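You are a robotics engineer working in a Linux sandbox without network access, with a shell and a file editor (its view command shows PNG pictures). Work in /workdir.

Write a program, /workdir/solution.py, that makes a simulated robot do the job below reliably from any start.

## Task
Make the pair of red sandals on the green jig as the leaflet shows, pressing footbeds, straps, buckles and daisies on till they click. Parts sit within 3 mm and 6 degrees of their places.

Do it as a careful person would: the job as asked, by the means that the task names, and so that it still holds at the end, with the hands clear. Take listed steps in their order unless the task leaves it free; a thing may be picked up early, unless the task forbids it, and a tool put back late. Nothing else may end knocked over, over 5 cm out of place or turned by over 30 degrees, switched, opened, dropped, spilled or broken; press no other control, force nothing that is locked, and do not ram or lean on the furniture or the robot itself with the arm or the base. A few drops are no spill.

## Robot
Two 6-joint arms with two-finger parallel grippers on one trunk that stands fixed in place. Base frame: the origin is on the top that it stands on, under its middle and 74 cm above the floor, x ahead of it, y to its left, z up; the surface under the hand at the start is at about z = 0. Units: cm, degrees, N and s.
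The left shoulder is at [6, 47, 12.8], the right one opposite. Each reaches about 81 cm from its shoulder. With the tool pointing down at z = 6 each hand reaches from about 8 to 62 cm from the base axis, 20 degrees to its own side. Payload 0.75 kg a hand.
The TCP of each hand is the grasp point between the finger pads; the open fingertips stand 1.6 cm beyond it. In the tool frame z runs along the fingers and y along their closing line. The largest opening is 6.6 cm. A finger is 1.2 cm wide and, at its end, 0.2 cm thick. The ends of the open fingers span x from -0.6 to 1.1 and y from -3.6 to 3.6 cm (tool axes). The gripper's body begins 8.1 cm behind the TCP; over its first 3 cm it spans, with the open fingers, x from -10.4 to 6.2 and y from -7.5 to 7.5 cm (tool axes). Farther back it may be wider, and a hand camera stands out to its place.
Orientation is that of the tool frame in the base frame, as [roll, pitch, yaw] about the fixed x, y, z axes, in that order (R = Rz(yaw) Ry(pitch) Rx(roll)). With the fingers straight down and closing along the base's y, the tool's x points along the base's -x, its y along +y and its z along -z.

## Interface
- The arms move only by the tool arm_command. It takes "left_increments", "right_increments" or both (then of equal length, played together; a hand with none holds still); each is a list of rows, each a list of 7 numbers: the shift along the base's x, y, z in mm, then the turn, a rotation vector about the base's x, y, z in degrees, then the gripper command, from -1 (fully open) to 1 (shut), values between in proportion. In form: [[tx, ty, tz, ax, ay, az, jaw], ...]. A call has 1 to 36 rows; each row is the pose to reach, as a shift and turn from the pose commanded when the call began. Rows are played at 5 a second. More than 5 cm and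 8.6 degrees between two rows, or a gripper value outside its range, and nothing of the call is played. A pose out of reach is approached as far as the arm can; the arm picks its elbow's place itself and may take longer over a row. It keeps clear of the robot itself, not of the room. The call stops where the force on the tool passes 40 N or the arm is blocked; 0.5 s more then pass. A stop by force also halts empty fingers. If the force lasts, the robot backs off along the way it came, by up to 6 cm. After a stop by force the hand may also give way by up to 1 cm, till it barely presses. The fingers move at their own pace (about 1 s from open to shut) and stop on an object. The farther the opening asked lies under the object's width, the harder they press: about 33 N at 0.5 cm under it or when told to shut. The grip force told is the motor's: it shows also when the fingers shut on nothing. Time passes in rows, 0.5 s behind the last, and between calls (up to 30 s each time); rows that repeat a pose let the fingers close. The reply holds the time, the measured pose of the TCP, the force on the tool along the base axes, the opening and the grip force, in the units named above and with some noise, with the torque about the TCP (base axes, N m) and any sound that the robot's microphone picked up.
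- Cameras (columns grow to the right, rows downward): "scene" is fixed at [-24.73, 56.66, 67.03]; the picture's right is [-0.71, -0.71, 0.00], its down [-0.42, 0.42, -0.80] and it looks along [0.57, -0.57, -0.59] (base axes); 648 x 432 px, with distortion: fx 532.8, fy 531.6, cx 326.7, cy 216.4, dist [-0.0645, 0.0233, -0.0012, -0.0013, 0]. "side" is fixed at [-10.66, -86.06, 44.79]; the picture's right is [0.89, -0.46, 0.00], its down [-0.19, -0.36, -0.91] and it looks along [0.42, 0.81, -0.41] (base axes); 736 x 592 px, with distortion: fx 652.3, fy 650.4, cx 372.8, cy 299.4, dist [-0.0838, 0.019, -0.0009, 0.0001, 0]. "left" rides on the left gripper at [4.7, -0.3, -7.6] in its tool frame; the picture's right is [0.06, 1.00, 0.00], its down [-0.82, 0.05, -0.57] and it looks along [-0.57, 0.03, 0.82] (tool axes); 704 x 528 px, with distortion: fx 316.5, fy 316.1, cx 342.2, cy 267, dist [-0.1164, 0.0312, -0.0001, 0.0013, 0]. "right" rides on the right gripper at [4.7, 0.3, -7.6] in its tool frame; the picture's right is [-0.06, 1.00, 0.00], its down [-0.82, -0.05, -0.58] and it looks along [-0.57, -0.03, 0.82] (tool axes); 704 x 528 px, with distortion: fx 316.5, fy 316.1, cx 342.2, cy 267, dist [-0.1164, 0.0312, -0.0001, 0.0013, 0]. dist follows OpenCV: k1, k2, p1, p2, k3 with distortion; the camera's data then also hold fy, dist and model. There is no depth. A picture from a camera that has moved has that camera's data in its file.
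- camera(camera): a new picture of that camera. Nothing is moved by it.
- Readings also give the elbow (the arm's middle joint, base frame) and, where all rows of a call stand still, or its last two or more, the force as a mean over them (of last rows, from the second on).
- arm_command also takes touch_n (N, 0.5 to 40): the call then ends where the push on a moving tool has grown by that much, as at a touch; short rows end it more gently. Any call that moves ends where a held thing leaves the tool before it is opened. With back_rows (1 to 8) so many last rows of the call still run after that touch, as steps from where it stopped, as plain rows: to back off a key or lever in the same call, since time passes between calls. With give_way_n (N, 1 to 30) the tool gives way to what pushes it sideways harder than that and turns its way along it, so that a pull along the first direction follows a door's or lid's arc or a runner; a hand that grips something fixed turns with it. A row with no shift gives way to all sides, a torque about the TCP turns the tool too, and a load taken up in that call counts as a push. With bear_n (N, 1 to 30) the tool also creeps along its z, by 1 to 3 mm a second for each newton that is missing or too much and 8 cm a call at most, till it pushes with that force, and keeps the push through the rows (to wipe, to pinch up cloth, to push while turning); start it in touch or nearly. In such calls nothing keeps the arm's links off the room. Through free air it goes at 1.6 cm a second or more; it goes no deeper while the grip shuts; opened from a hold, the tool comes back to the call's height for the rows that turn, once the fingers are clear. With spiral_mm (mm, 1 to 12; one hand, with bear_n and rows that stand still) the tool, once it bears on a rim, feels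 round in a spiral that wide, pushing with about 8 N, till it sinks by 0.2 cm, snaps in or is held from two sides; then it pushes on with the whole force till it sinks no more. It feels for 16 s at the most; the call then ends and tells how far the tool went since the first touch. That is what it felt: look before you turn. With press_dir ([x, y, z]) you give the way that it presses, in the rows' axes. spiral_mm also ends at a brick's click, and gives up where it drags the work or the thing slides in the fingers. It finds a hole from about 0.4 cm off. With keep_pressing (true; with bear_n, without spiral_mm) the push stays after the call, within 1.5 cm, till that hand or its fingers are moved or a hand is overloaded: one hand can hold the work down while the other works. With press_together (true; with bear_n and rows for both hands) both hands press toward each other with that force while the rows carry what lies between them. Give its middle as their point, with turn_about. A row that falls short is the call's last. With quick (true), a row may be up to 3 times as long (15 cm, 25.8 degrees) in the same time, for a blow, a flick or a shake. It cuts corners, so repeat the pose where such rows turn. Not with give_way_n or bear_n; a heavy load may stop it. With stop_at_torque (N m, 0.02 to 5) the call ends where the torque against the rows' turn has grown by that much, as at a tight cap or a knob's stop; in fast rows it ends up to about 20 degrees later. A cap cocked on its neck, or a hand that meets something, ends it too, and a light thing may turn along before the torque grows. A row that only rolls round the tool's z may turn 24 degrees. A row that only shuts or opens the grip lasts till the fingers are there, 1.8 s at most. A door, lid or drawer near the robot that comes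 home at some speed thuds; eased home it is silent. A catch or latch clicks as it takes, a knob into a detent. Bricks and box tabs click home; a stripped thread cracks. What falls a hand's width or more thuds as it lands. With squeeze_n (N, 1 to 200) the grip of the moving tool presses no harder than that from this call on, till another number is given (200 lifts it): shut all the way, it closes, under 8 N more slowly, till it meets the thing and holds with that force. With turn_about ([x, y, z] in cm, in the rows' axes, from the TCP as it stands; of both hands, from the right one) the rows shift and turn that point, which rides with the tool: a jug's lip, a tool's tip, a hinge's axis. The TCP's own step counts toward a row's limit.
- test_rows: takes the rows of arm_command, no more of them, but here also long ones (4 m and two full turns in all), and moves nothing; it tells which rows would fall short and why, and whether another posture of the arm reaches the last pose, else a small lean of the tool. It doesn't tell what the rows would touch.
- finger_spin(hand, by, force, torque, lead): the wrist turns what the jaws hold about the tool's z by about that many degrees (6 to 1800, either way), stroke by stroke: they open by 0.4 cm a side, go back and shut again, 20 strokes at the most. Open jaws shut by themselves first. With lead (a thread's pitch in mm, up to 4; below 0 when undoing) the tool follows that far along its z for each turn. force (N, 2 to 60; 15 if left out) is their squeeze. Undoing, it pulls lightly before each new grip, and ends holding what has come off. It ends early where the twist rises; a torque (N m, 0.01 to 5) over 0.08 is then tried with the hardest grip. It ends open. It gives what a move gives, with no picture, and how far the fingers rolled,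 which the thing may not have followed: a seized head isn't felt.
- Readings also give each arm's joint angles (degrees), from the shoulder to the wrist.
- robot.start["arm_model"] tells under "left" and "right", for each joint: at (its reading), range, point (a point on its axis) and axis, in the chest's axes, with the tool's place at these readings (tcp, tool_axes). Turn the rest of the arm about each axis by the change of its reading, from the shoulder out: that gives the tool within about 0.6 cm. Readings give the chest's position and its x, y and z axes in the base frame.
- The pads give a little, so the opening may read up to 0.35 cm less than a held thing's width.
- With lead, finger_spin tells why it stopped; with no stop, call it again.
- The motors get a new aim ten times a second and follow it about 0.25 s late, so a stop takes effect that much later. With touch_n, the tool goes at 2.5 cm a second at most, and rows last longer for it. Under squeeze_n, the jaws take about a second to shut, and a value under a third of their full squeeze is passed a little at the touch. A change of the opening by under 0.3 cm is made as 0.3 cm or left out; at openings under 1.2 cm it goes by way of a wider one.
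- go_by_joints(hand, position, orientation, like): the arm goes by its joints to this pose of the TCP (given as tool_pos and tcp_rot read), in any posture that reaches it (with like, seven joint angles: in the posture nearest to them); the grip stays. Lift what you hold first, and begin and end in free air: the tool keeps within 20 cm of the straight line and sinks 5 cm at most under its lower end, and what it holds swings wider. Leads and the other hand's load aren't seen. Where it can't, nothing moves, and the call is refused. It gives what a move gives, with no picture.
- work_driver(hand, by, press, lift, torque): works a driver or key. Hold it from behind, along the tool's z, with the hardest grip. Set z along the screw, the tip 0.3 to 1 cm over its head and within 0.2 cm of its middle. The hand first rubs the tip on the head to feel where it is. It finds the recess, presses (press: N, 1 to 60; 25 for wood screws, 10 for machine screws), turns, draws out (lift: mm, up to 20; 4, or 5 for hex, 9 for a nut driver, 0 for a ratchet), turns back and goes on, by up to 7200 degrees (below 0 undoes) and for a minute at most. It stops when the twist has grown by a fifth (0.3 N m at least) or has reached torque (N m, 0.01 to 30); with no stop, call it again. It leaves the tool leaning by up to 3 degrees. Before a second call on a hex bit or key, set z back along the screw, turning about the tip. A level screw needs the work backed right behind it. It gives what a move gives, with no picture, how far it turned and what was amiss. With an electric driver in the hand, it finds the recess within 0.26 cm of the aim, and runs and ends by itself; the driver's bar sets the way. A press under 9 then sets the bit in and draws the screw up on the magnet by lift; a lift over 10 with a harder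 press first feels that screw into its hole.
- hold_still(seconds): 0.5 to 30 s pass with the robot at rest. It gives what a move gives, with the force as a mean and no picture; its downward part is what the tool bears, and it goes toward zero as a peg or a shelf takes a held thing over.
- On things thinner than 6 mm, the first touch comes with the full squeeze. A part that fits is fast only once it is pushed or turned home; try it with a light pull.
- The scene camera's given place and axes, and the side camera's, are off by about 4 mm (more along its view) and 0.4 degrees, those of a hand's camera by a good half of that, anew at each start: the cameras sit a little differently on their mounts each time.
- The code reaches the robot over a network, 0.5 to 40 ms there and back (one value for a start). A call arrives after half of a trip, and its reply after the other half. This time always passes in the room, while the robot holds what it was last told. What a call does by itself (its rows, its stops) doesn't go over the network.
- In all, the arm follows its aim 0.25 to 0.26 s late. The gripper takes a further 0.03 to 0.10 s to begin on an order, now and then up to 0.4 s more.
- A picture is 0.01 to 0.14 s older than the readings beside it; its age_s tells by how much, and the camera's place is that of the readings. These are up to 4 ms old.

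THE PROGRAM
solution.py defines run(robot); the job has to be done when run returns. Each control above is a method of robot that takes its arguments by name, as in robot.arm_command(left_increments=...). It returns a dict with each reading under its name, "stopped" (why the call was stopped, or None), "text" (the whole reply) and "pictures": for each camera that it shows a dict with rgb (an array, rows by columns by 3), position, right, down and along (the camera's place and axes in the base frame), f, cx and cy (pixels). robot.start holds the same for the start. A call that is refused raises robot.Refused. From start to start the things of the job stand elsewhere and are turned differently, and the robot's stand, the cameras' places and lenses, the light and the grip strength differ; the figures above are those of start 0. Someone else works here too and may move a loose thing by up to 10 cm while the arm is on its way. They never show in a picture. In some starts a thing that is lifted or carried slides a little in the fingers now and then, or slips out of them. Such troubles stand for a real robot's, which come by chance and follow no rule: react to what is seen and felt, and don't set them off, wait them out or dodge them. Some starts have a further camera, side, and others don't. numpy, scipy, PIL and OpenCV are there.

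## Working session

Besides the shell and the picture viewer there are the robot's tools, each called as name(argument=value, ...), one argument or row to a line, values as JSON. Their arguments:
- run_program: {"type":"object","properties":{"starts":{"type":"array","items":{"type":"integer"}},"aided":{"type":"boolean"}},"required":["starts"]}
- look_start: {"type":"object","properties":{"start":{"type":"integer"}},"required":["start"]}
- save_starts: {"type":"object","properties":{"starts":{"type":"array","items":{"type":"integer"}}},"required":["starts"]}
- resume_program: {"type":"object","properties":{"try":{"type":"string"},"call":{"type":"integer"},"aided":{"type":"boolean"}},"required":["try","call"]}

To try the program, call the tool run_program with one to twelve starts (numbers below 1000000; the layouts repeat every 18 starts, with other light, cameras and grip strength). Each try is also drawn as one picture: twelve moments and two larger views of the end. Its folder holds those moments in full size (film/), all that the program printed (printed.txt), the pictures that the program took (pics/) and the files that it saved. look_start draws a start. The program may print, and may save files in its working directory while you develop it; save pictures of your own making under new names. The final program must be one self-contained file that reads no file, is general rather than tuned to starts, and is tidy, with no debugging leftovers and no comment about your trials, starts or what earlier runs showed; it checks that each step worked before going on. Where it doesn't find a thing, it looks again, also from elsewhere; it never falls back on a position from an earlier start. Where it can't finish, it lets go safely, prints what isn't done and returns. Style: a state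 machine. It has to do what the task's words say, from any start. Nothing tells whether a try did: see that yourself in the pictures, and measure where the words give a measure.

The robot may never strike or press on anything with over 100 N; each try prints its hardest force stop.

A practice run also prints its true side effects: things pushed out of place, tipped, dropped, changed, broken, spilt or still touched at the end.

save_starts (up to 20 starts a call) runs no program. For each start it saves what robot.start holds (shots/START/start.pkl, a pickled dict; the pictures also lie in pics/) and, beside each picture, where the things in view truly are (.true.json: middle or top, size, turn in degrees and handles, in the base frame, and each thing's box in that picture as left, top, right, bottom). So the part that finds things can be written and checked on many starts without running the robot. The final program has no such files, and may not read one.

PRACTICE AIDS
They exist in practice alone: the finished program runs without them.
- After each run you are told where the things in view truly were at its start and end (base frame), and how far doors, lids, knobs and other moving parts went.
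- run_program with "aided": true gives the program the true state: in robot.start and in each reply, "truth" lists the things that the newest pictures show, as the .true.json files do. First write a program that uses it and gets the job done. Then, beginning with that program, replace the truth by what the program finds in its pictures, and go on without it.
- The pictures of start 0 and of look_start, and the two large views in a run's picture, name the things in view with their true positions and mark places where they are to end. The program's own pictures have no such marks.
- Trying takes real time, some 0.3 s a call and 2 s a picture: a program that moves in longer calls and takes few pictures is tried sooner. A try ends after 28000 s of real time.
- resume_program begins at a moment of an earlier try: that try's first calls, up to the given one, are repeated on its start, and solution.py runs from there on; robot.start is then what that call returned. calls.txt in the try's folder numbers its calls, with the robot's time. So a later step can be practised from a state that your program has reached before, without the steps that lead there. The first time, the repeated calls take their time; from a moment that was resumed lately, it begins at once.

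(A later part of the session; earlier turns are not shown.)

```bash
cd /workdir && cat src/c_vision.py
```

```text
# ---------------------------------------------------------------- pictures

TABLE_GREY = 180
PALE = (TAN, CREAM, MINT, WHITE, STEEL)
ANY = (-9, -8, 8, 9)
# Soft limits of log green, log red over green and log blue over green, against the table's colour.
LOOKS = {
    RED: [(ANY, (.3, .6, 8, 9), (-.6, -.4, 8, 9)), ((-.9, -.6, 8, 9), (.24, .38, 8, 9), (-.19, -.12, 8, 9))],
    TAN: [((-.85, -.45, 8, 9), (.08, .14, .29, .42), (-.55, -.42, -.12, -.06)),
          (ANY, (.08, .14, .29, .42), (-.55, -.42, -.3, -.22))],
    CREAM: [((-1.6, -1, 8, 9), (-.02, .04, .11, .17), (-.26, -.17, -.06, -.02)),
            ((.15, .3, 8, 9), (-.05, -.01, .11, .17), (-.26, -.17, 0, .04))],
    GREEN: [((-9, -8, -.45, -.1), (-.45, -.33, -.1, -.04), (-.2, -.13, 0, .06))],
    MINT: [((-.75, -.35, 8, 9), (-.27, -.2, -.1, -.04), (-.17, -.11, -.03, .02))],
    BROWN: [((-9, -8, -.6, -.2), (.08, .17, .32, .45), (-.42, -.32, -.13, -.05))],
    WHITE: [((-1.4, -.8, 8, 9), (.005, .045, .11, .2), (-.2, -.09, .02, .07))],
    STEEL: [((-1.6, -1, 8, 9), (-.13, -.05, .14, .35), (-.12, -.05, .06, .12))],
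    YELLOW: [((-1.6, -1, 8, 9), (0, .1, .35, .5), (-9, -8, -.6, -.38))],
    BLACK: [((-9, -8, -.9, -.4), ANY, ANY)],
    TABLE: [((-1.6, -1, 8, 9), (-.08, -.03, .02, .06), (-.08, -.03, .03, .08))],
}


@dataclass(eq=False)
class Body:
    shape: Shape
    pose: np.ndarray

    @property
    def middle(self):
        return apply(self.pose, self.shape.middle[None])[0]


def likeness(colour, rgb):
    """How well balanced pixels fit a colour, from 0 to 1."""
    red, green, blue = np.moveaxis(np.log((rgb + 6) / (TABLE_GREY + 6)), -1, 0)
    traits = green, red - green, blue - green
    return np.max([np.prod([ramp(trait, a, b) * ramp(trait, d, c) for trait, (a, b, c, d) in zip(traits, box)], 0)
                   for box in LOOKS[colour]], 0)


@functools.lru_cache(maxsize=None)
def undistortion(width, height, f, fy, cx, cy, dist):
    """Maps to a slightly larger picture without distortion, its valid pixels and its centre."""
    size, centre = (width + 60, height + 44), np.array([cx + 30, cy + 22])
    columns, rows = cv2.initUndistortRectifyMap(
        np.array([[f, 0, cx], [0, fy, cy], [0, 0, 1]]), np.array(dist), None,
        np.array([[f, 0, centre[0]], [0, f, centre[1]], [0, 0, 1]]), size, cv2.CV_32FC1)
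    valid = (columns > 3) & (columns < width - 4) & (rows > 3) & (rows < height - 4)
    return columns, rows, valid.astype(np.uint8), centre


def sample(image, pixels, how=cv2.INTER_LINEAR):
    """Values of an image at pixels (rows, columns, 2); zero outside it."""
    return cv2.remap(image, pixels.astype(np.float32), None, how)


class View:
    """A picture of a hand camera, with the joint angles at which it was taken."""

    def __init__(self, picture, linkage, joints, gains):
        height, width = picture['rgb'].shape[:2]
        columns, rows, valid, self.centre = undistortion(
            width, height, *[picture[key] for key in ('f', 'fy', 'cx', 'cy')], tuple(picture['dist']))
        self.f, self.linkage, self.joints, self.gains = picture['f'], linkage, joints, gains
        self.image = cv2.remap(cv2.GaussianBlur(picture['rgb'], (0, 0), .6), columns, rows, cv2.INTER_CUBIC)
        self.free = valid.copy()
        self.locate()

    def locate(self):
        self.tool = self.linkage.tool(self.joints)
        self.pose = self.tool @ self.linkage.mount

    def pixels(self, points):
        """Pixels of points given in the camera's axes."""
        return points[..., :2] / np.maximum(points[..., 2:], .3) * self.f + self.centre

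    def project(self, points):
        return self.pixels(apply(invert(self.pose), points))

    def colours(self, pixels):
        return sample(self.image, pixels) * self.gains

    def shows(self, pixels):
        return sample(self.free, pixels, cv2.INTER_NEAREST) > 0

    def hide(self, points):
        """Takes the hull of these points out of the picture."""
        hull = cv2.convexHull(self.project(points).round().astype(np.int32))
        cv2.fillConvexPoly(self.free, hull, 0)
        cv2.polylines(self.free, [hull], True, 0, 7)

    def hide_fingers(self, sections, opening):
        rings = finger_rings(sections, opening)
        for side, k in itertools.product((1, -1), range(len(rings) - 1)):
            self.hide(apply(self.tool, rings[k:k + 2].reshape(-1, 3) * [1, side, 1]))

    def find_edges(self, pixels, normals, colours, reach):
        """How far along its normal each outline pixel's true edge lies, and how clear that edge is."""
        steps = np.arange(-reach - 3, reach + 4)
        line = pixels[:, None] + steps[:, None] * normals[:, None]
        beside = 1.2 * normals[:, None, ::-1] * (-1, 1)
        profile = (self.colours(line - beside) + self.colours(line) + self.colours(line + beside)) / 3
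        change = profile[:, 2:] - profile[:, :-2]
        steepness = np.linalg.norm(change, axis=-1) / 2
        before, here, after = steepness[:, 1:-3], steepness[:, 2:-2], steepness[:, 3:-1]
        alike = np.zeros(profile.shape[:2])
        for colour in np.unique(colours):
            alike[colours == colour] = likeness(colour, profile[colours == colour])
        darker = change[:, 2:-2].sum(-1) < 0
        ends = np.maximum(1 - alike[:, 5:-1], np.isin(colours, PALE)[:, None] * np.where(darker, .7, .3))
        ends = np.where(colours[:, None] == BLACK, ~darker, ends)
        scores = (alike[:, 1:-5] * ends * ramp(here / (profile[:, 3:-3].mean(-1) + 25), .02, .12)
                  * (here >= before) * (here > after) * self.shows(line[:, 3:-3]))
        offsets = steps[3:-3] + .5 * (before - after) / np.minimum(before - 2 * here + after, -1e-6)
        best = np.arange(len(pixels)), (scores * np.exp(-.85 * (steps[3:-3] / reach) ** 2)).argmax(1)
        return np.clip(offsets[best], -reach - 1, reach + 1), scores[best]


class Aspect:
    """The side of a body that is turned to a camera."""

    def __init__(self, view, body):
        self.view, self.shape = view, body.shape
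        in_camera = invert(view.pose) @ body.pose
        self.corners = apply(in_camera, self.shape.corners)
        eye = invert(in_camera)[:3, 3]
        self.facing = ((eye - self.shape.corners[self.shape.faces[:, 0]]) * self.shape.normals).sum(1) > 0
        triangles = self.corners[self.shape.faces[self.facing]]
        walls = np.cross(triangles[:, [2, 0, 1]], triangles[:, [1, 2, 0]])
        self.volumes, self.walls = (walls[:, 0] * triangles[:, 0]).sum(1), walls.astype(np.float32)
        pixels = view.pixels(self.corners)
        self.low, self.high = pixels.min(0), pixels.max(0)

    def hits(self, pixels):
        """Which pixels' rays meet the body, at what depth and colour; the farthest first."""
        inside = np.flatnonzero(((pixels >= self.low) & (pixels <= self.high)).all(1))
        rays = raised((pixels[inside] - self.view.centre) / self.view.f, 1).astype(np.float32)
        a, b, c = [rays @ self.walls[:, k].T for k in range(3)]
        ray, face = np.nonzero(np.minimum(np.minimum(a, b), c) >= 0)
        depth = self.volumes[face] / (a[ray, face] + b[ray, face] + c[ray, face] + 1e-12)
        order = np.argsort(-depth)
        return inside[ray[order]], depth[order], self.shape.colours[self.facing][face[order]]

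    def outline(self, aspects, step):
        """Points a step apart on the visible outline, with their pixels' normals and their colours."""
        first, second = self.facing[self.shape.edge_faces.T]
        edges = np.vstack([self.shape.edges[first & ~second], self.shape.edges[second & ~first, ::-1]])
        faces = np.r_[self.shape.edge_faces[first & ~second, 0], self.shape.edge_faces[second & ~first, 1]]
        a, b = self.corners[edges[:, 0]], self.corners[edges[:, 1]]
        length = np.r_[0, np.cumsum(np.linalg.norm(np.cross(unit(a), unit(b)), axis=1) * self.view.f)]
        at = np.arange(step / 2, length[-1], step)
        k = np.searchsorted(length, at, 'right') - 1
        points = a[k] + (b[k] - a[k]) * ((at - length[k]) / np.diff(length)[k])[:, None]
        normals, colours = unit(np.cross(a[k], b[k])[:, :2]), self.shape.colours[faces[k]]
        pixels, z = self.view.pixels(points), points[:, 2]
        keep = (z > 2) & self.view.shows(pixels[None])[0] if len(z) else z > 2
        points, normals, colours, pixels, z = points[keep], normals[keep], colours[keep], pixels[keep], z[keep]
        (outer, inner), (behind, own) = np.reshape(
            cast(aspects, np.vstack([pixels + 1.5 * normals, pixels - .7 * normals])), (2, 2, -1))
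        keep = (own == colours) & (behind != colours) & (inner > z - .45) & (outer > z - .4)
        return points[keep], normals[keep], colours[keep]


def cast(aspects, pixels):
    """Depth and colour of the nearest surface at each pixel."""
    depths, colours = np.full(len(pixels), 1e3), np.full(len(pixels), TABLE)
    for aspect in aspects:
        ray, depth, colour = aspect.hits(pixels)
        nearer = (depth > 0) & (depth < depths[ray])
        depths[ray[nearer]], colours[ray[nearer]] = depth[nearer], colour[nearer]
    return depths, colours


def in_line(view, bodies, group):
    """The bodies that may hide the group or lie behind it."""
    def cones(these):
        rays = np.reshape([body.middle for body in these], (-1, 3)) - view.pose[:3, 3]
        sines = np.array([body.shape.radius for body in these]) / np.linalg.norm(rays, axis=1)
        return unit(rays), np.arcsin(np.minimum(sines, 1))
    (rays, widths), (own_rays, own_widths) = cones(bodies), cones(group)
    near = (np.arccos(np.clip(rays @ own_rays.T, -1, 1)) < widths[:, None] + own_widths).any(1)
    return [body for body, keep in zip(bodies, near) if keep and body not in group]


@dataclass
class Fit:
    carry: np.ndarray  # takes the bodies from where they were thought to where they are seen
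    information: np.ndarray
    share: float  # of the visible outline that lies on edges
    count: int


def fit_edges(group, views, others, frame, spreads, reaches, step=4.):
    """Moves a rigid group of bodies onto the edges in the views; spreads bound that move in the frame's axes."""
    scenery = [[Aspect(view, body) for body in in_line(view, others, group)] for view in views]
    moved, prior = np.eye(4), np.diag(spreads ** -2.)
    for reach in reaches:
        carry = frame @ moved @ invert(frame)
        rows = [np.zeros((0, 8))]
        for view, still in zip(views, scenery):
            aspects = [Aspect(view, Body(body.shape, carry @ body.pose)) for body in group]
            points, normals, colours = map(np.concatenate, zip(*[
                aspect.outline(aspects + still, step) for aspect in aspects]))
            if len(points):
                ways = view.f / points[:, 2:] * np.c_[normals, -(normals * points[:, :2]).sum(1) / points[:, 2]]
                to_frame = invert(frame @ moved) @ view.pose
                ways = ways @ to_frame[:3, :3].T
                rows.append(np.c_[ways, np.cross(apply(to_frame, points), ways),
                                  np.transpose(view.find_edges(view.pixels(points), normals, colours, reach))])
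        rows = np.vstack(rows)
        slopes, offsets, clear = rows[:, :6], rows[:, 6], rows[:, 7] * (rows[:, 7] > .12)
        twist = np.zeros(6)
        for scale in np.maximum(reach / np.array([1.5, 3, 5, 5]), .5):
            weights = clear / (1 + ((offsets - slopes @ twist) / scale) ** 2) / (2 * scale) ** 2
            information = (slopes.T * weights) @ slopes
            twist = np.linalg.solve(information + prior, slopes.T @ (weights * offsets) - prior @ to_twist(moved))
        moved = moved @ from_twist(twist)
    on_edge = (clear > 0) * ramp(abs(offsets - slopes @ twist), 2, 1)
    return Fit(frame @ moved @ invert(frame), information, on_edge.sum() / (len(rows) + 5), len(rows))
```

```bash
cd /workdir && cat src/d_kinematics.py src/e_room.py src/f_hand.py
```

```text
# ---------------------------------------------------------------- kinematics

UPPER_ARM, FOREARM, WRIST_TO_TCP = np.array([5.955, 0, 30]), 30., 20.
JOINT_LOW = np.array([-170, -95, 27, -150, 14, -171])
JOINT_HIGH = np.array([170, 67, 165, 150, 123, 171])
STIFFNESS = np.radians([43, 265, 227, 10, 37, 10.4]) * 100  # N cm per degree


def chain(joints):
    """Tool pose from the shoulder, with a point on each joint's axis and that axis."""
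    joints = np.asarray(joints, float)
    rotation, place = np.eye(3), np.zeros(joints.shape[:-1] + (3,))
    links = {1: UPPER_ARM, 2: np.array([0, 0, FOREARM]), 5: np.array([0, 0, WRIST_TO_TCP])}
    points, axes = [], []
    for k, axis in enumerate((2, 1, 1, 2, 1, 2)):
        rotation = rotation @ turn(axis, joints[..., k])
        points.append(place)
        axes.append(rotation[..., axis])
        if k in links:
            place = place + rotation @ links[k]
    return pose(rotation, place), np.stack(points, -2), np.stack(axes, -2)


def solve_chain(tool):
    """Elbow-up joint angles for tool poses given from the shoulder; NaN out of reach."""
    wrist = tool[..., :3, 3] - WRIST_TO_TCP * tool[..., :3, 2]
    upper, crook = np.linalg.norm(UPPER_ARM), np.arctan2(UPPER_ARM[0], UPPER_ARM[2])
    cosine = ((wrist ** 2).sum(-1) - upper ** 2 - FOREARM ** 2) / (2 * upper * FOREARM)
    bend = np.arccos(np.where(np.abs(cosine) <= 1, cosine, np.nan))
    waist = np.arctan2(wrist[..., 1], wrist[..., 0])
    lean = (np.arctan2(np.hypot(wrist[..., 0], wrist[..., 1]), wrist[..., 2])
            - np.arctan2(FOREARM * np.sin(bend), upper + FOREARM * np.cos(bend)))
    forearm = turn(2, np.degrees(waist)) @ turn(1, np.degrees(lean + bend))
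    rest = np.swapaxes(forearm, -1, -2) @ tool[..., :3, :3]
    return np.degrees(np.stack([
        waist, lean - crook, bend + crook, np.arctan2(rest[..., 1, 2], rest[..., 0, 2]),
        np.arccos(np.clip(rest[..., 2, 2], -1, 1)), np.arctan2(rest[..., 2, 1], -rest[..., 2, 0])], -1))


def within_limits(joints, margin=0.):
    return ((joints > JOINT_LOW + margin) & (joints < JOINT_HIGH - margin)).all(-1)


def sag_and_friction(joints):
    """How far each joint hangs under its aim, and half the width of its dead band."""
    tool, points, axes = chain(joints)
    levers = np.stack([points[2] - points[1], points[3] - points[2], 20 * tool[:3, 2], 20 * tool[:3, 0]])
    moments = axes @ np.cross(levers, [0, 0, -1 / 30]).T
    weights = np.array([[0, 0, 0, 0], [.7, .6, 0, 0], [0, .44, .23, -.16],
                        [0, 0, .8, 0], [0, 0, .3, 0], [0, 0, 0, 0]])
    sag = (moments * weights).sum(1)
    return sag, np.array([.145, .152 + .649 * abs(sag[1]), .39, .2, .23, .16])


class Linkage:
    """Maps an arm's joint readings to the true poses of its camera and fingers."""

    PRIOR = np.r_[np.radians([1.5, 1.5, 1.5, 3, 3, 3]), spread(.8, 1.), spread(.12, .25)]

    def __init__(self, shoulder, mount):
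        self.shoulder, self.mount = shoulder, mount
        self.errors = np.zeros(18)  # joint offsets, twist of the base, twist of the hand

    def ends(self):
        """What comes before the first joint and after the last one."""
        return (self.shoulder @ from_twist(self.errors[6:12]),
                self.mount @ from_twist(self.errors[12:]) @ invert(self.mount))

    def tool(self, joints):
        base, hand = self.ends()
        return base @ chain(joints + np.degrees(self.errors[:6]))[0] @ hand

    def camera(self, joints):
        return self.tool(joints) @ self.mount

    def joints(self, tool):
        base, hand = self.ends()
        return solve_chain(invert(base) @ tool @ invert(hand)) - np.degrees(self.errors[:6])

    def slopes(self, joints):
        """Twist of the camera, in its own axes, for each of the errors: (n, 6, 18)."""
        base, _ = self.ends()
        _, points, axes = chain(joints + np.degrees(self.errors[:6]))
        camera = self.camera(joints)
        count = len(camera)
        points = np.concatenate([apply(base, points), np.tile(base[:3, 3], (count, 6, 1))], 1)
        axes = np.concatenate([axes @ base[:3, :3].T, np.tile(np.eye(6, 3, -3), (count, 1, 1))], 1)
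        shifts = np.cross(axes, camera[:, None, :3, 3] - points)
        shifts[:, 6:9] = np.eye(3)
        rows = np.concatenate([shifts @ camera[:, :3, :3], axes @ camera[:, :3, :3]], 2)
        return np.swapaxes(np.concatenate([rows, np.tile(np.eye(6), (count, 1, 1))], 1), 1, 2)


class Calibration:
    """Finds the errors of both arms and the places of the flat landmarks together."""

    FLEX = spread(.04, .07)

    def __init__(self):
        self.sightings = []

    def add(self, view, body, seen_at, information):
        """The picture shows the body at seen_at (camera axes), as sure as information says."""
        flexed = information - information @ np.linalg.solve(information + np.diag(self.FLEX ** -2), information)
        self.sightings.append((view.linkage, body, view.joints, seen_at, flexed))

    def forget(self, body):
        """The body was moved: its sightings so far go to a stand-in."""
        stand_in = copy.copy(body)
        self.sightings = [(s[0], stand_in if s[1] is body else s[1], *s[2:]) for s in self.sightings]

    def solve(self, rounds=3):
        linkages = list(dict.fromkeys(s[0] for s in self.sightings))
        bodies = list(dict.fromkeys(s[1] for s in self.sightings))
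        first = 18 * len(linkages)
        for _ in range(rounds if self.sightings else 0):
            weights = np.r_[np.tile(Linkage.PRIOR ** -2, len(linkages)), np.tile([.1, .1, 10], len(bodies))]
            normal = np.diag(weights)
            pull = -weights * np.r_[np.concatenate([k.errors for k in linkages]), np.zeros(3 * len(bodies))]
            for (i, linkage), (j, body) in itertools.product(enumerate(linkages), enumerate(bodies)):
                group = [s[2:] for s in self.sightings if s[0] is linkage and s[1] is body]
                if not group:
                    continue
                joints, seen_at, information = map(np.array, zip(*group))
                camera = linkage.camera(joints)
                miss = to_twist(invert(camera) @ body.pose @ invert(seen_at))
                to_camera = np.swapaxes(camera[:, :3, :3], 1, 2)
                of_body = np.zeros((len(group), 6, 3))
                of_body[:, :3, :2] = to_camera[:, :, :2]
                of_body[:, :3, 2:] = to_camera @ np.cross([0, 0, 1], camera[:, :3, 3] - body.pose[:3, 3])[..., None]
                of_body[:, 3:, 2] = to_camera[:, :, 2]
                slopes = np.concatenate([linkage.slopes(joints), -of_body], 2)
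                surprise = np.einsum('ni,nij,nj->n', miss, information, miss)
                information = information / (1 + surprise / max(25, 3 * np.median(surprise)))[:, None, None]
                columns = np.r_[18 * i + np.arange(18), first + 3 * j + np.arange(3)]
                normal[np.ix_(columns, columns)] += np.einsum('nik,nij,njl->kl', slopes, information, slopes,
                                                              optimize=True)
                pull[columns] += np.einsum('nik,nij,nj->k', slopes, information, miss, optimize=True)
            step = np.linalg.solve(normal, pull)
            for i, linkage in enumerate(linkages):
                linkage.errors = linkage.errors + step[18 * i:18 * i + 18]
            for body, (dx, dy, dyaw) in zip(bodies, step[first:].reshape(-1, 3)):
                body.pose = shift(dx, dy) @ body.pose @ pose(turn(2, np.degrees(dyaw)))
# ---------------------------------------------------------------- free space

BASE_RADIUS, BASE_TOP, POLE_RADIUS = 10.5, 8., 5.
LEAFLET_GAP, LEAFLET_HALF_WIDTH, LEAFLET_SLOPE, LEAFLET_TOP = 15., 22., 2., 30.


@functools.lru_cache(maxsize=None)
def gripper_points(opening):
    """Points on the gripper in tool axes, and the level of clearance that each needs."""
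    sections = np.array(FINGER)
    depths = np.r_[np.linspace(1.6, -.8, 9), np.linspace(-1.4, -6.2, 8)]
    rings = finger_rings(np.c_[depths, np.array([np.interp(depths, sections[:, 0], column)
                                                 for column in sections.T[1:]]).T], opening)
    rings = np.concatenate([rings, (2 * rings + rings[:, [1, 0, 3, 2]]) / 3], 1).reshape(-1, 3)
    fingers = np.vstack([rings, rings * [1, -1, 1]])
    rim = oblong(8.3, 7.5, 1.5, 2) + (-2.1, 0)
    rim = np.vstack([rim + share * (np.roll(rim, 1, 0) - rim) for share in np.arange(8) / 8])
    wrist = 4.5 * turn(2, np.arange(12) * 30)[:, :2, 0]
    body = np.vstack([raised(rim, -8.1), raised(rim[::3] / 2, -8.1), raised(rim[::2], -11.5),
                      *[raised(wrist, z) for z in (-16, -20, -24)]])
    return np.vstack([fingers, body]), np.r_[np.digitize(-fingers[:, 2], [0, 3]), np.full(len(body), 3)]


class Room:
    """Height maps of what stands on the table, grown by margins from narrow to wide."""

    CELL, CORNER, SIZE = .15, np.array([-15., -66.]), (580, 880)
    MARGINS = (1, 2, 3, 5, 8, 12)  # cells

    def __init__(self, bodies, bases, leaflet):
        x, y = np.ogrid[:self.SIZE[0], :self.SIZE[1]]
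        x, y = (x + .5) * self.CELL + self.CORNER[0], (y + .5) * self.CELL + self.CORNER[1]
        heights = np.clip((x - leaflet[0]) * LEAFLET_SLOPE, 0, LEAFLET_TOP) * (abs(y - leaflet[1]) < LEAFLET_HALF_WIDTH)
        heights[np.hypot(x, y) < POLE_RADIUS] = 200
        for base in bases:
            heights[np.hypot(x - base[0], y - base[1]) < BASE_RADIUS] = BASE_TOP
        heights = heights.astype(np.float32)
        for body in bodies:
            dots = apply(body.pose, body.shape.dots(self.CELL / 1.4)[0])
            np.maximum.at(heights.ravel(), self.cells(dots), dots[:, 2].astype(np.float32))
        maps = []
        for margin in range(1, self.MARGINS[-1] + 1):
            heights = cv2.dilate(heights, cv2.getStructuringElement(
                cv2.MORPH_RECT if margin % 3 == 2 else cv2.MORPH_CROSS, (3, 3)))
            if margin in self.MARGINS:
                maps.append(heights.ravel() + np.float32(.6 * margin * self.CELL))
        self.maps = np.array(maps)

    def cells(self, points):
        row, column = [np.clip(((points[..., k] - self.CORNER[k]) / self.CELL).astype(np.int32), 0, self.SIZE[k] - 1)
                       for k in (0, 1)]
        return row * self.SIZE[1] + column

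    def ground(self, points, level=0):
        """Height of the highest thing under and round the points."""
        return self.maps[level, self.cells(points)] - .6 * self.MARGINS[level] * self.CELL

    def roominess(self, poses, points, levels, sink=0.):
        """0 where the points collide at these poses, up to 3 where they have plenty of room."""
        world = apply(poses.astype(np.float32), points.astype(np.float32))
        cells, z = self.cells(world), world[..., 2] - np.reshape(sink, (-1, 1))
        return sum((z > self.maps[np.minimum(levels + extra, len(self.maps) - 1), cells]).all(-1).astype(int)
                   for extra in range(3))
# ---------------------------------------------------------------- arms

FULL_OPENING = 6.6
NEUTRAL = np.array([0, -8, 108, 0, 80, 0.])


class Blocked(Exception):
    """A move ended before its goal."""


def camera_pose(picture):
    axes = np.c_[picture['right'], picture['down'], picture['along']]
    return pose(Rotation.from_matrix(axes).as_matrix(), picture['position'])


class Hand:
    """One arm, moved in true poses of the tool despite its sag, friction and misreadings."""

    def __init__(self, robot, name):
        self.robot, self.name = robot, name
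        self.side = 1 if name == 'left' else -1
        self.shoulder = pose(at=np.round(np.add(robot.start['chest position'],
                                                robot.start['arm_model'][name]['point'][1]), 1))
        self.sounds = []
        self.read(robot.start)
        self.given_mount = invert(self.reading) @ camera_pose(robot.start['pictures'][name])
        self.linkage = Linkage(self.shoulder, self.given_mount)
        self.aim, self.aim_is_exact = self.reading, False
        self.grip, self.gains = FULL_OPENING, np.ones(3, np.float32)

    def view(self):
        picture = self.robot.camera(camera=self.name)['pictures'][self.name]
        reading = camera_pose(picture) @ invert(self.given_mount)
        return View(picture, self.linkage, solve_chain(invert(self.shoulder) @ reading), self.gains)

    def learn_camera(self, views):
        """Balances the colours on the bare table, and finds the camera's mount from the fingers' edges."""
        grid = level_grid(np.arange(8, 17, .5), self.side * np.arange(0, 28, .5), 0)
        rgb = np.vstack([view.colours(view.project(grid))[view.shows(view.project(grid))] for view in views])
        self.gains *= TABLE_GREY / np.median(rgb[rgb.min(1) > .5 * np.percentile(rgb, 90)], 0)
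        mounts = []
        for view in map(copy.copy, views):
            view.free = view.free.copy()
            view.hide_fingers(FINGER[:-1], self.opening)
            fingers = Body(make_fingers(FINGERTIP, self.opening), view.tool)
            fit = fit_edges([fingers], [view], [], view.pose, spread(.3, .5), (20, 14, 10, 6, 3, 2), 3.)
            mounts.append((fit.share, to_twist(invert(self.linkage.mount) @ invert(fit.carry @ view.tool) @ view.pose)))
        best = sorted(mounts, key=lambda mount: -mount[0])[:5]
        self.linkage.mount = self.linkage.mount @ from_twist(np.median([twist for _, twist in best], 0))
        for view in views:
            view.locate()
            view.hide_fingers(FINGER, self.opening)

    def read(self, reply):
        self.reading = pose(Rotation.from_euler('xyz', reply[self.name + '_tcp_rot'], degrees=True).as_matrix(),
                            reply[self.name + '_tool_pos'])
        self.joints = solve_chain(invert(self.shoulder) @ self.reading)
        self.opening = reply[self.name + '_opening']
        self.force = np.array(reply.get(self.name + '_mean force', reply[self.name + '_wrist_force']))
        self.reply = reply

    @property
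    def tool(self):
        return self.linkage.tool(self.joints)

    def aims(self, joints, ways=0.):
        """Commands that bring the joints to these angles when they turn these ways."""
        sag, friction = np.swapaxes([sag_and_friction(row) for row in joints], 0, 1)
        return joints - sag + friction * ways

    def rows(self, aims, origin):
        poses = self.shoulder @ chain(aims)[0]
        turns = Rotation.from_matrix(poses[:, :3, :3] @ origin[:3, :3].T).as_rotvec(degrees=True)
        jaw = np.clip(1 - 2 * self.grip / FULL_OPENING, -1, 1)
        rows = np.c_[10 * (poses[:, :3, 3] - origin[:3, 3]), turns, np.full(len(poses), jaw)]
        return {self.name + '_increments': rows.tolist()}, poses[-1]

    def play(self, aims, **options):
        for first in range(0, len(aims), 24):
            rows, self.aim = self.rows(aims[first:first + 24], self.aim)
            self.read(self.robot.arm_command(**rows, **options))
            if self.reply['stopped'] or 'out of reach' in self.reply['text']:
                self.aim, self.aim_is_exact = self.reading, False
                raise Blocked(self.reply['stopped'] or 'out of reach')

    def recover_aim(self):
        """After a stop the commanded pose is known only roughly; a move by joints sets it anew."""
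        if not self.aim_is_exact:
            self.aim = self.shoulder @ chain(self.aims([self.joints])[0])[0]
            angles = Rotation.from_matrix(self.aim[:3, :3]).as_euler('xyz', degrees=True)
            self.read(self.robot.go_by_joints(hand=self.name, position=self.aim[:3, 3].tolist(),
                                              orientation=angles.tolist(),
                                              like=list(self.reply[self.name + '_joint angles'])))
            self.aim_is_exact = True

    def follow(self, path, speed=3.5):
        """Runs along a dense path of joint angles, at most speed cm a row, easing in and out."""
        poses = chain(path)[0]
        distance, angle = apart(poses[:-1], poses[1:])
        length = np.r_[0, np.cumsum(np.maximum(distance / speed, angle / min(6., 3 * speed)))]
        count = int(length[-1]) + 2
        pace = np.ones(count)
        pace[[0, -1]] = .5
        at = np.cumsum(pace) / pace.sum() * length[-1]
        joints = np.array([np.interp(at, length, column) for column in path.T]).T
        ways = np.clip(np.diff(joints, axis=0, prepend=path[:1]) / .05, -1, 1)
        self.play(np.vstack([self.aims(joints, ways), self.aims(joints[-1:], ways[-1]), self.aims(joints[-1:])]))

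    def slide(self, goal, speed=1.):
        """Goes straight to the goal."""
        path = self.linkage.joints(between(self.tool, goal, np.linspace(0, 1, 12)))
        if not within_limits(path, -3).all():
            raise Blocked('out of reach')
        self.follow(path, speed)

    def settle(self, goal, tolerance=.06, tries=6):
        """Nudges the joints until the fingertips rest at the goal."""
        wanted, lag = self.linkage.joints(goal), np.zeros(6)
        for _ in range(tries):
            if self.miss(goal) < tolerance:
                return True
            error = wanted - self.joints
            ways = np.clip(error / .04, -1, 1)
            push = self.aims([wanted], ways) + lag
            self.play(np.vstack([push, push, self.aims([wanted]) + lag]))
            lag = np.clip(lag + .6 * (wanted - self.joints), -.5, .5)
        return self.miss(goal) < tolerance

    def miss(self, goal):
        distance, angle = apart(self.tool @ shift(z=1.6), goal @ shift(z=1.6))
        return max(distance, angle / 10)

    def set_grip(self, opening, rows=4):
        self.grip = opening
        self.play(np.repeat(self.aims([self.joints]), rows, 0))

    def route(self, goal, room, points, levels):
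        """A path of joint angles to the goal that keeps these points of the tool clear, or None."""
        ends = np.array([self.joints, self.linkage.joints(goal)])
        if not within_limits(ends[1], -3):
            return None
        neutral = np.where([True, False, False, False, False, True], ends, NEUTRAL)
        for shares in sorted(itertools.product((0, .25, .55, 1), repeat=2), key=sum):
            knots = [ends[0], *(ends + np.c_[list(shares)] * (neutral - ends)), ends[1]]
            path = np.vstack([np.linspace(a, b, 1 + int(abs(b - a).max() / 1.5), endpoint=False)
                              for a, b in itertools.pairwise(knots)] + [ends[1]])
            poses = self.linkage.tool(path)
            travelled = np.r_[0, np.cumsum(apart(poses[:-1], poses[1:])[0])]
            from_ends = np.minimum(travelled, travelled[-1] - travelled)
            roominess = room.roominess(poses, points, levels, np.minimum(.3 * from_ends, 2.5))
            if (roominess >= np.digitize(from_ends, [1, 3, 6])).all() and self.can_follow(path[::-4][::-1]):
                return path
        return None

    def can_follow(self, path):
        """Whether the robot would keep clear of itself on this path."""
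        picks = np.unique(np.linspace(0, len(path) - 1, 30).round().astype(int))
        rows, _ = self.rows(self.aims(path[picks]), self.aim)
        return 'fall short' not in self.robot.test_rows(**rows)['text']

    def viewpoints(self, target, distance, heading, pitch):
        """Tool poses that show the target above the fingertips, those most like the wish first."""
        turns, leans, nearer = [grid.ravel() for grid in np.meshgrid(
            np.arange(-180, 180, 15), np.arange(-30, 46, 7.5), (1, .85, .7, 1.2))]
        cameras = pose(down(heading + turns, pitch + leans)) @ self.linkage.mount
        cameras[:, :3, 3] = target - distance * nearer[:, None] * (cameras[:, :3, :3] @ unit(np.array([0, -.36, 1])))
        tools = cameras @ invert(self.linkage.mount)
        order = np.argsort((turns / 35) ** 2 + (leans / 14) ** 2 + (np.log(nearer) / .17) ** 2)
        return tools[order[within_limits(self.linkage.joints(tools), 3)[order]]]
```

```bash
cd /workdir && cat src/g_search.py src/h_parts.py src/i_bench.py; echo ------; cat dev/x2.py; echo -----; cat dev/f2.py; echo -----; cat dev/d.py; echo ----
```

```text
# ---------------------------------------------------------------- searching

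def evidence(view, points, colours, others):
    """For each colour, how much better it explains the picture at these points than the known things do."""
    pixels = view.project(points)
    rgb, shown = view.colours(pixels), view.shows(pixels)
    known = cast([Aspect(view, body) for body in others], pixels[shown])[1]
    explained = np.zeros(len(known))
    for colour in np.unique(known):
        explained[known == colour] = likeness(colour, rgb[shown][known == colour])
    out = np.zeros(points.shape[:-1] + (len(colours),), np.float32)
    out[shown] = np.transpose([likeness(colour, rgb[shown]) - explained for colour in colours])
    return out, shown


def level_grid(xs, ys, z):
    return np.stack(np.broadcast_arrays(xs[:, None], ys, z), -1)


def sees(view, point, lowest=.55):
    ray = view.pose[:3, 3] - point
    return ray[2] > lowest * np.linalg.norm(ray) and view.shows(view.project(point[None])[None])[0, 0]


def best_views(views, point, count):
    """The nearest views of a point, chosen to look from different sides."""
    left, chosen = [view for view in views if sees(view, point)], []
    while left and len(chosen) < count:
        def cost(view):
            ray = view.pose[:3, 3] - point
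            repeats = sum(ramp(unit(ray) @ unit(other.pose[:3, 3] - point), .92, 1) for other in chosen)
            return np.linalg.norm(ray) * (1 + .5 * repeats)
        chosen.append(min(left, key=cost))
        left.remove(chosen[-1])
    return chosen


def seeds(colour, size, heights, views, others, area, count, room=None):
    """Places in the area where the views agree on unexplained patches of a colour."""
    cell = np.clip(size / 8, .3, 1)
    xs, ys = np.arange(*area[0], cell), np.arange(*area[1], cell)
    layers = []
    for z in heights:
        grid, total, weight = level_grid(xs, ys, z), 0, .5
        for view in views:
            pixels = view.project(grid)
            near = view.shows(pixels) * ramp(unit(view.pose[:3, 3] - grid)[..., 2], .45, .7)
            total, weight = total + near * likeness(colour, view.colours(pixels)), weight + near
        layers.append(ramp(total / weight, .25, .6))
    found = np.max(layers, 0) * (room.ground(grid, 3) < BASE_TOP - .5 if room else 1)
    for body in others:
        dots, faces = body.shape.dots(.25)
        cells = ((apply(body.pose, dots[body.shape.colours[faces] == colour])[:, :2] - (xs[0], ys[0])) / cell).round()
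        taken = np.zeros(found.shape, bool)
        taken[tuple(cells[((cells >= 0) & (cells < found.shape)).all(1)].astype(int).T)] = True
        found[ndimage.binary_dilation(taken, np.ones((3, 3)))] = 0
    found = ndimage.gaussian_filter(found, size / 3 / cell, mode='constant')
    floor, places = max(.1 * found.max(), .01), []
    while found.max() > floor and len(places) < count:
        i, j = np.unravel_index(found.argmax(), found.shape)
        places.append(np.array([xs[i], ys[j]]))
        found[np.hypot(xs[:, None] - xs[i], ys - ys[j]) < .9 * size] = 0
    return places


def silhouettes(shape, poses, view, centre, cell, half, colours):
    """The shape at each pose as the view would see it on the level plane through the centre."""
    dots, faces = shape.dots(round(cell / 1.7, 2))
    eye, side = view.pose[:3, 3], 2 * half + 1
    towards = ((invert(poses) @ np.r_[eye, 1])[:, :3] - shape.middle) @ shape.normals[faces].T > 0
    rays = (apply(poses, dots) - eye).astype(np.float32)
    cells = (eye[:2] - centre[:2] + rays[..., :2] * (centre[2] - eye[2]) / rays[..., 2:]) / cell + half + .5
    which, dot = np.nonzero(towards & ((cells >= 0) & (cells < side)).all(-1))
    labels = np.full((len(poses), side, side), -1, np.int8)
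    labels[(which, *cells[which, dot].astype(int).T)] = shape.colours[faces[dot]]
    return (labels[:, None] == np.reshape(colours, (-1, 1, 1))).reshape(len(poses), -1).astype(np.float32)


def guesses(shape, rotations, place, floors, views, others, count):
    """Poses near a place, resting on one of the floors, whose silhouettes explain the views best."""
    cell, half, travel = max(.12, shape.radius / 15), 19, 10
    colours = np.unique(shape.colours)
    rotations, floors = np.tile(rotations, (len(floors), 1, 1)), np.repeat(floors, len(rotations))
    heights = floors - ((shape.corners - shape.middle) @ rotations[:, 2].T).min(0)
    poses = pose(rotations, raised(np.tile(place, (len(heights), 1)), heights)) @ shift(*-shape.middle)
    centre = np.r_[place, heights.min()]
    steps = cell * np.arange(-half - travel, half + travel + 1)
    grid = level_grid(place[0] + steps, place[1] + steps, centre[2])
    near = [body for body in others if np.linalg.norm(body.middle - centre) < body.shape.radius + steps[-1] + 4]
    scores = np.zeros(((2 * travel + 1) ** 2, len(poses)))
    for view in views:
        windows = np.lib.stride_tricks.sliding_window_view(evidence(view, grid, colours, near)[0],
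                                                           (2 * half + 1,) * 2, (0, 1))
        scores += windows.reshape(len(scores), -1) @ silhouettes(shape, poses, view, centre, cell, half, colours).T
    poses[:, :2, 3] += cell * (np.transpose(np.divmod(scores.argmax(0), 2 * travel + 1)) - travel)
    scores, chosen = scores.max(0) * cell ** 2 / max(1, len(views)), []
    for k in np.argsort(-scores):
        distance, angle = apart(np.array([p for _, p in chosen] + [poses[k]]), poses[k])
        if len(chosen) < count and scores[k] > 0 and ((angle > 28) | (distance > .5 * shape.radius))[:-1].all():
            chosen.append((scores[k], poses[k]))
    return chosen
# ---------------------------------------------------------------- parts

@dataclass(eq=False)
class Kind:
    name: str
    shape: Shape
    colours: tuple  # what to look for
    seat: tuple  # its place on the left footprint
    folds: int  # how many turns about z look the same
    leans: list  # turns about x and y in which it may be found


UPRIGHT, FLAT = [(0, 0)], [(0, 0), (90, 0), (-90, 0), (112, 0), (-112, 0)]
TUMBLED = [(0, 0), (90, 0), (-90, 0), (0, 90), (0, -90), (180, 0)]
KINDS = [
    Kind('outsole', make_outsole(), (CREAM,), (0, 0, 0), 1, UPRIGHT),
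    Kind('footbed', make_footbed(), (TAN,), (0, 0, .91), 1, UPRIGHT),
    Kind('heel strap', make_heel_strap(), (RED,), (0, -6.12, 1.76), 1, TUMBLED),
    Kind('instep strap', make_arch(2.535, 1.3, [2.62, 2.92, 3.24, 3.22, 2.95, 2.82, 2.75, 2.68, 2.58], 1.1, .21, 4.83),
         (RED,), (-.1, -.5, 1.76), 1, FLAT),
    Kind('toe strap', make_arch(3.02, 1.2, [3.06, 3.02, 2.69, 2.34, 2.14, 2.15, 2.32, 2.63, 2.96], .8, .25, 3.81),
         (RED,), (.04, 3.63, 1.76), 1, FLAT),
    Kind('buckle', make_buckle(), (RED, STEEL), (-.39, -.5, 6.6), 2,
         [(0, 0), (30, 0), (0, 30), (22, 22), (22, -22), (90, 0), (0, 90), (180, 0)]),
    Kind('daisy', make_daisy(), (YELLOW, WHITE), (-.25, 3.63, 5.57), 8, [(0, 0), (35, 0), (60, 0), (90, 0), (180, 0)]),
]


class Part(Body):
    def __init__(self, kind, side):
        super().__init__(kind.shape if side > 0 else kind.shape.mirrored(), None)
        self.kind, self.side = kind, side
        self.name = ('left ' if side > 0 else 'right ') + kind.name
        self.views = []  # the pictures taken since it last moved
        self.on_jig = None  # its pose on the jig, once it is seated

    def rotations(self):
        """The ways it may lie, for a search."""
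        leans = np.array([turn(0, x) @ turn(1, y) for x, y in self.kind.leans])
        return (turn(2, np.arange(0, 360, 12))[:, None] @ leans).reshape(-1, 3, 3)
# ---------------------------------------------------------------- the bench

WORK_AREA = ((-4, 60), (-56, 56))
GOOD_FIT = .5


class Bench:
    """What is known about the things on the table."""

    def __init__(self, hands):
        self.hands, self.calibration, self.views = hands, Calibration(), []
        self.jig = Body(make_jig(), None)
        self.boards = {1: Body(make_board(), None), -1: Body(make_board().mirrored(), None)}
        self.parts = [Part(kind, side) for kind in KINDS for side in (1, -1)]

    @property
    def landmarks(self):
        return [body for body in (self.jig, *self.boards.values()) if body.pose is not None]

    @property
    def bodies(self):
        return self.landmarks + [part for part in self.parts if part.pose is not None]

    def leaflet(self):
        """The middle of the leaflet's lower edge, just behind the boards."""
        places = np.array([board.pose[:2, 3] for board in self.boards.values()])
        return places[:, 0].mean() + LEAFLET_GAP, places[:, 1].mean()

    def room(self, without=None):
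        return Room([body for body in self.bodies if body is not without],
                    [hand.shoulder[:3, 3] for hand in self.hands], self.leaflet())

    def calibrate(self):
        self.calibration.solve()
        for view in self.views:
            view.locate()
        for part in self.parts:
            if part.on_jig is not None:
                part.pose = self.jig.pose @ part.on_jig

    def sight(self, view, landmark, reaches, doubt):
        """Fits a landmark in one view, whose pose may be off by about doubt cm, for the calibration."""
        fit = fit_edges([landmark], [view], self.bodies, view.pose, spread(doubt, 2 * doubt), reaches, 6.)
        if fit.count > 12 and fit.share > .45:
            self.calibration.add(view, landmark, invert(view.pose) @ fit.carry @ landmark.pose, fit.information)
        return fit

    def spot(self, landmark, colour, yaws, views, area):
        """Finds a landmark in the first view that shows it well, however far that view's pose is off."""
        for view in views:
            trials = []
            for place in seeds(colour, landmark.shape.radius, [1.], [view], [], area, 1):
                for _, guess in guesses(landmark.shape, turn(2, yaws), place, [0], [view], [], 8):
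                    fit = fit_edges([Body(landmark.shape, guess)], [view], [], view.pose, spread(1.5, 4),
                                    (28, 20, 12, 8, 5, 3), 6.)
                    trials.append((fit.share * (fit.count > 100), fit.carry @ guess, fit.information))
            share, seen, information = max(trials, key=lambda trial: trial[0], default=(0, None, None))
            if share > (.7 if landmark is self.jig else .45):
                if landmark.pose is None:
                    landmark.pose = level_pose(*seen[:2, 3], 0, yaw_of(seen))
                self.calibration.add(view, landmark, invert(view.pose) @ seen, information)
                self.calibrate()
                return True
        return False

    def find_landmarks(self, hand, views):
        """Calibrates an arm on the jig and on its own board; False if one of them isn't found."""
        for landmark, colour, yaws, middle in ((self.jig, GREEN, np.arange(0, 360, 10), 0),
                                               (self.boards[hand.side], BROWN, np.arange(-120, -59, 6), 28)):
            centre = np.array([33, middle * hand.side, 1])
            ranked = sorted(views, key=lambda view: -view.shows(view.project(
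                level_grid(np.arange(-12, 13), np.arange(-12, 13), 0) + centre)).sum()
                / np.linalg.norm(view.pose[:3, 3] - centre) ** .5)
            if not self.spot(landmark, colour, yaws, ranked[:4], centre[:2, None] + (-22, 22)):
                return False
            for view in ranked[:6]:
                self.sight(view, landmark, (24, 16, 10, 6, 3), 1.)
                self.calibrate()
        return True

    def recalibrate(self, reaches):
        self.calibration.sightings.clear()
        for view, landmark in itertools.product(self.views, self.landmarks):
            self.sight(view, landmark, reaches, .3)
        self.calibrate()

    def refine(self, part, reaches=(6, 3, 2), doubt=(.3, 6), count=4):
        """Fits a part's pose to its best views; doubt says how far off it may be, in cm and degrees."""
        fit = fit_edges([part], best_views(part.views, part.middle, count), self.bodies, shift(*part.middle),
                        spread(*doubt), reaches, min(4., 1.5 * part.shape.radius))
        part.pose = fit.carry @ part.pose
        return fit

    def measure(self, part, reaches=(6, 3, 2), doubt=(.3, 6)):
        """Like refine, but takes a part to lie flat unless the pictures speak against it."""
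        free, leaning = self.refine(part, reaches, doubt), part.pose
        up = unit(part.pose[2, :3] * (abs(part.pose[2, :3]) == abs(part.pose[2, :3]).max()))
        if up @ part.pose[2, :3] > np.cos(np.radians(14)):
            middle = shift(*part.middle)
            part.pose = middle @ from_twist(np.r_[0, 0, 0, np.cross(part.pose[:3, :3] @ up, (0, 0, 1))]) @ invert(
                middle) @ part.pose
            flat = self.refine(part, (4, 3, 2), (.2, (.2, .2, 4)))
            if flat.share > free.share - .04:
                return flat
        part.pose = leaning
        return free

    def find(self, part, views, area):
        """Searches these views for a part, within the area; it has no pose afterwards if it isn't there."""
        part.pose, part.on_jig, part.views = None, None, list(views)
        others, room, size = self.bodies, self.room(), part.shape.radius
        part.log = []
        for colour in part.kind.colours:
            trials = []
            for place in seeds(colour, size, np.arange(.6, min(5, 3 * size), .7), views, others, area, 8, room):
                grounds = room.ground(raised(place + oblong(size / 2, size / 2, size / 3), 0)).round(1)
                floors = np.percentile(grounds, [0, 50, 100], method='nearest').clip(0, np.median(grounds) + .9)
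                trials += guesses(part.shape, part.rotations(), place, np.unique(floors),
                                  best_views(views, np.r_[place, 2], 5), others, 6)
            fits = []
            for score, part.pose in sorted(trials, key=lambda trial: -trial[0])[:14]:
                fits.append((self.refine(part, (8, 5, 3, 2), (.5, 12), 5).share, part.pose))
                part.log.append((score, fits[-1][0], part.pose))
            share, part.pose = max(fits, key=lambda fit: fit[0], default=(0, None))
            if share > GOOD_FIT:
                self.measure(part)
                return True
        part.pose = None
        return False
------
import pickle,time
SURVEY = [(32, 0, 30, -55, 0), (32, 3, 28, 0, -10), (22, 6, 25, -100, 0), (28, 20, 30, -130, 0), (14, 26, 30, -110, -10),
          (8, 26, 30, -60, -15), (24, 32, 26, -80, -10), (24, 40, 30, 0, -20), (38, 38, 30, 35, -15), (42, 36, 26, -60, -5),
          (44, 22, 30, -10, -5), (28, 22, 25, 20, -5)]
class B: pass
def run(robot):
    hands=[Hand(robot,n) for n in('left','right')];out=[];sett=[]
    b=B();b.shape=Shape([slab(oblong(30,50)+(30,0),0,7,TABLE)]);b.shape.dots=lambda g:Shape.dots(b.shape,.15);b.pose=np.eye(4)
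    room=Room([b],[h.shoulder[:3,3] for h in hands],(44,0));pts=gripper_points(6.6)
    def go(h,cands):
        for T in cands[:40]:
            p=h.route(T,room,*pts)
            if p is not None: h.follow(p);return T
        print('no route')
    def park(h): go(h,[pose(down(h.side*0),(31,h.side*45,20))])
    for h in hands: h.recover_aim()
    t=time.process_time()
    park(hands[1])
    for h in hands:
        for k,(x,y,dist,head,p) in enumerate(SURVEY):
            T=go(h,h.viewpoints(np.array([x,y*h.side,1.]),dist,head*h.side,p))
            if T is None: continue
            if 0:
                e=[h.miss(T)]
                for i in range(2): h.settle(T,.0,1);e.append(h.miss(T))
                sett.append(np.round(e,2).tolist())
            r=robot.camera(camera=h.name);out.append((h.name,r,T,{k:v for k,v in h.reply.items() if k!='pictures'}))
        park(h)
    
    for _,r,_,_ in out:
        for p in r['pictures'].values(): p['rgb']=cv2.imencode('.png',p['rgb'])[1]
    pickle.dump((robot.start,out),open('data.pkl','wb'))
-----
from d import *
class Replay:
    def __init__(s,st,out): s.start=st;s.q={h:[r for hh,r,_,_ in out if hh==h] for h in('left','right')}
    def camera(s,camera): return s.q[camera].pop(0)
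def survey(n):
    st,out=load(n);R=Replay(st,out);H=[Hand(R,h) for h in('left','right')];b=Bench(H);tr={}
    for _,r,_,_ in out:
        for t in r['truth']: tr[t['name'],tuple(t['centre'])]=t
    for h in H:
        W=[h.view() for _ in range(len(R.q[h.name]))];h.learn_camera(W);b.views+=W
        if not b.find_landmarks(h,W): print('no landmarks',n,h.name)
    b.recalibrate((10,6,3));b.recalibrate((4,2))
    b.truth=list(tr.values());J=[t for t in b.truth if 'jig' in t['name']][0]
    return b
def gauge(b):
    A=[];B=[]
    for t in b.truth:
        if 'jig' in t['name']: A.append(t['centre'][:2]);B.append(b.jig.pose[:2,3])
        if 'board' in t['name']: A.append(t['centre'][:2]);B.append(b.boards[1 if 'left' in t['name'] else -1].pose[:2,3])
    A=np.array(A);B=np.array(B);a=A-A.mean(0);c=B-B.mean(0);yaw=np.degrees(np.arctan2(cross2(a,c).sum(),(a*c).sum()))
    return level_pose(*B.mean(0),0,yaw)@shift(*-A.mean(0))
def error(b,p,G):
    T=invert(G)@p.pose;c=apply(T,p.shape.middle[None])[0]
    ts=[t for t in b.truth if p.kind.name in t['name'] and (t['centre'][1]>0)==(p.side>0)]
    if not ts: return None,c
    t=ts[0];per=360/p.kind.folds;dy=(yaw_of(T)-t['yaw']+per/2)%per-per/2
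    return np.r_[c-t['centre'],dy,tilt_of(T)-t['tilt']],t
RUNS=(126,127,128,132,133,135,137,138,139)
if __name__=='__main__':
    for n in [int(a) for a in sys.argv[1:]] or RUNS:
        t=time.time();b=survey(n);G=gauge(b);t1=time.time()
        for p in b.parts:
            y=b.leaflet()[1];b.find(p,[v for v in b.views if v.linkage is b.hands[p.side<0].linkage],(WORK_AREA[0],sorted((y+8*p.side,56*p.side))))
        print(n,len(b.calibration.sightings),'t',round(t1-t),round(time.time()-t1))
        for p in b.parts:
            if p.pose is None: print('   ',p.name,'NOT FOUND');continue
            f=b.measure(p);e,tt=error(b,p,G)
            second=max([c for a,c,T in p.log if np.linalg.norm(apply(T,p.shape.middle[None])-p.middle)>.7 or (p.kind.folds==1 and apart(T,p.pose)[1]>40) or T[:3,2]@p.pose[:3,2]<.7]+[0])
            if e is None or abs(e[:3]).max()>.27 or abs(e[3:]).max()>3 or f.share<.72 or second>f.share-.15: print('   ',p.name,e,round(f.share,2),tt if e is None else tt['tilt'],'second',round(second,2))
        for h in b.hands: h.robot=None
        pickle.dump(b,open(f'/workdir/tmp/b{n}.pkl','wb'))
-----
import sys; sys.path[:0]=['/workdir/dev','/workdir']
from sol import *
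from tools import *
import time
np.set_printoptions(precision=2,suppress=True,linewidth=200)
class Stub:
    def __init__(s,start): s.start=start
def load(run):
    st,out=pickle.load(open(glob.glob(f'/workdir/runs/*_start{run}/data.pkl')[-1],'rb'))
    for _,r,_,_ in out:
        for p in r['pictures'].values(): p['rgb']=cv2.imdecode(p['rgb'],1)
    return st,out
def overlay(v,bodies,box=None,scale=1,reach=3,gamma=1.,mask=True):
    box=box or(0,0,*v.image.shape[1::-1]);img=np.clip(v.image*v.gains,0,255).astype(np.uint8)[:,:,::-1].copy()
    if mask: img[v.free==0,0]=np.maximum(img[v.free==0,0],90)
    im=crop(img,box,scale,None,gamma);A=[Aspect(v,b) for b in bodies]
    for a in A:
        P,n,c=a.outline(A,4.)
        if not len(P): continue
        uv=v.pixels(P);o,w=v.find_edges(uv,n,c,reach)
        for p,nn,oo,ww in zip(uv,n,o,w):
            f=lambda p:tuple((((p-box[:2]+.5)*scale-.5)*16).astype(int))
            if ww>.12: cv2.line(im,f(p),f(p+oo*nn),(0,255,255),1,cv2.LINE_AA,4)
            cv2.circle(im,f(p),14,(0,255,0) if ww>.12 else (255,0,255),-1,cv2.LINE_AA,4)
    return im
def closeup(v,b,bodies,size=330,pad=12,gamma=.7,reach=3):
    uv=v.project(apply(b.pose,b.shape.corners));c=(uv.min(0)+uv.max(0))/2;half=int(np.ptp(uv,axis=0).max()/2+pad);x,y=max(int(c[0])-half,0),max(int(c[1])-half,0)
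    return cv2.resize(overlay(v,bodies,(x,y,x+2*half,y+2*half),size/2/half,reach,gamma),(size,size))
----
```

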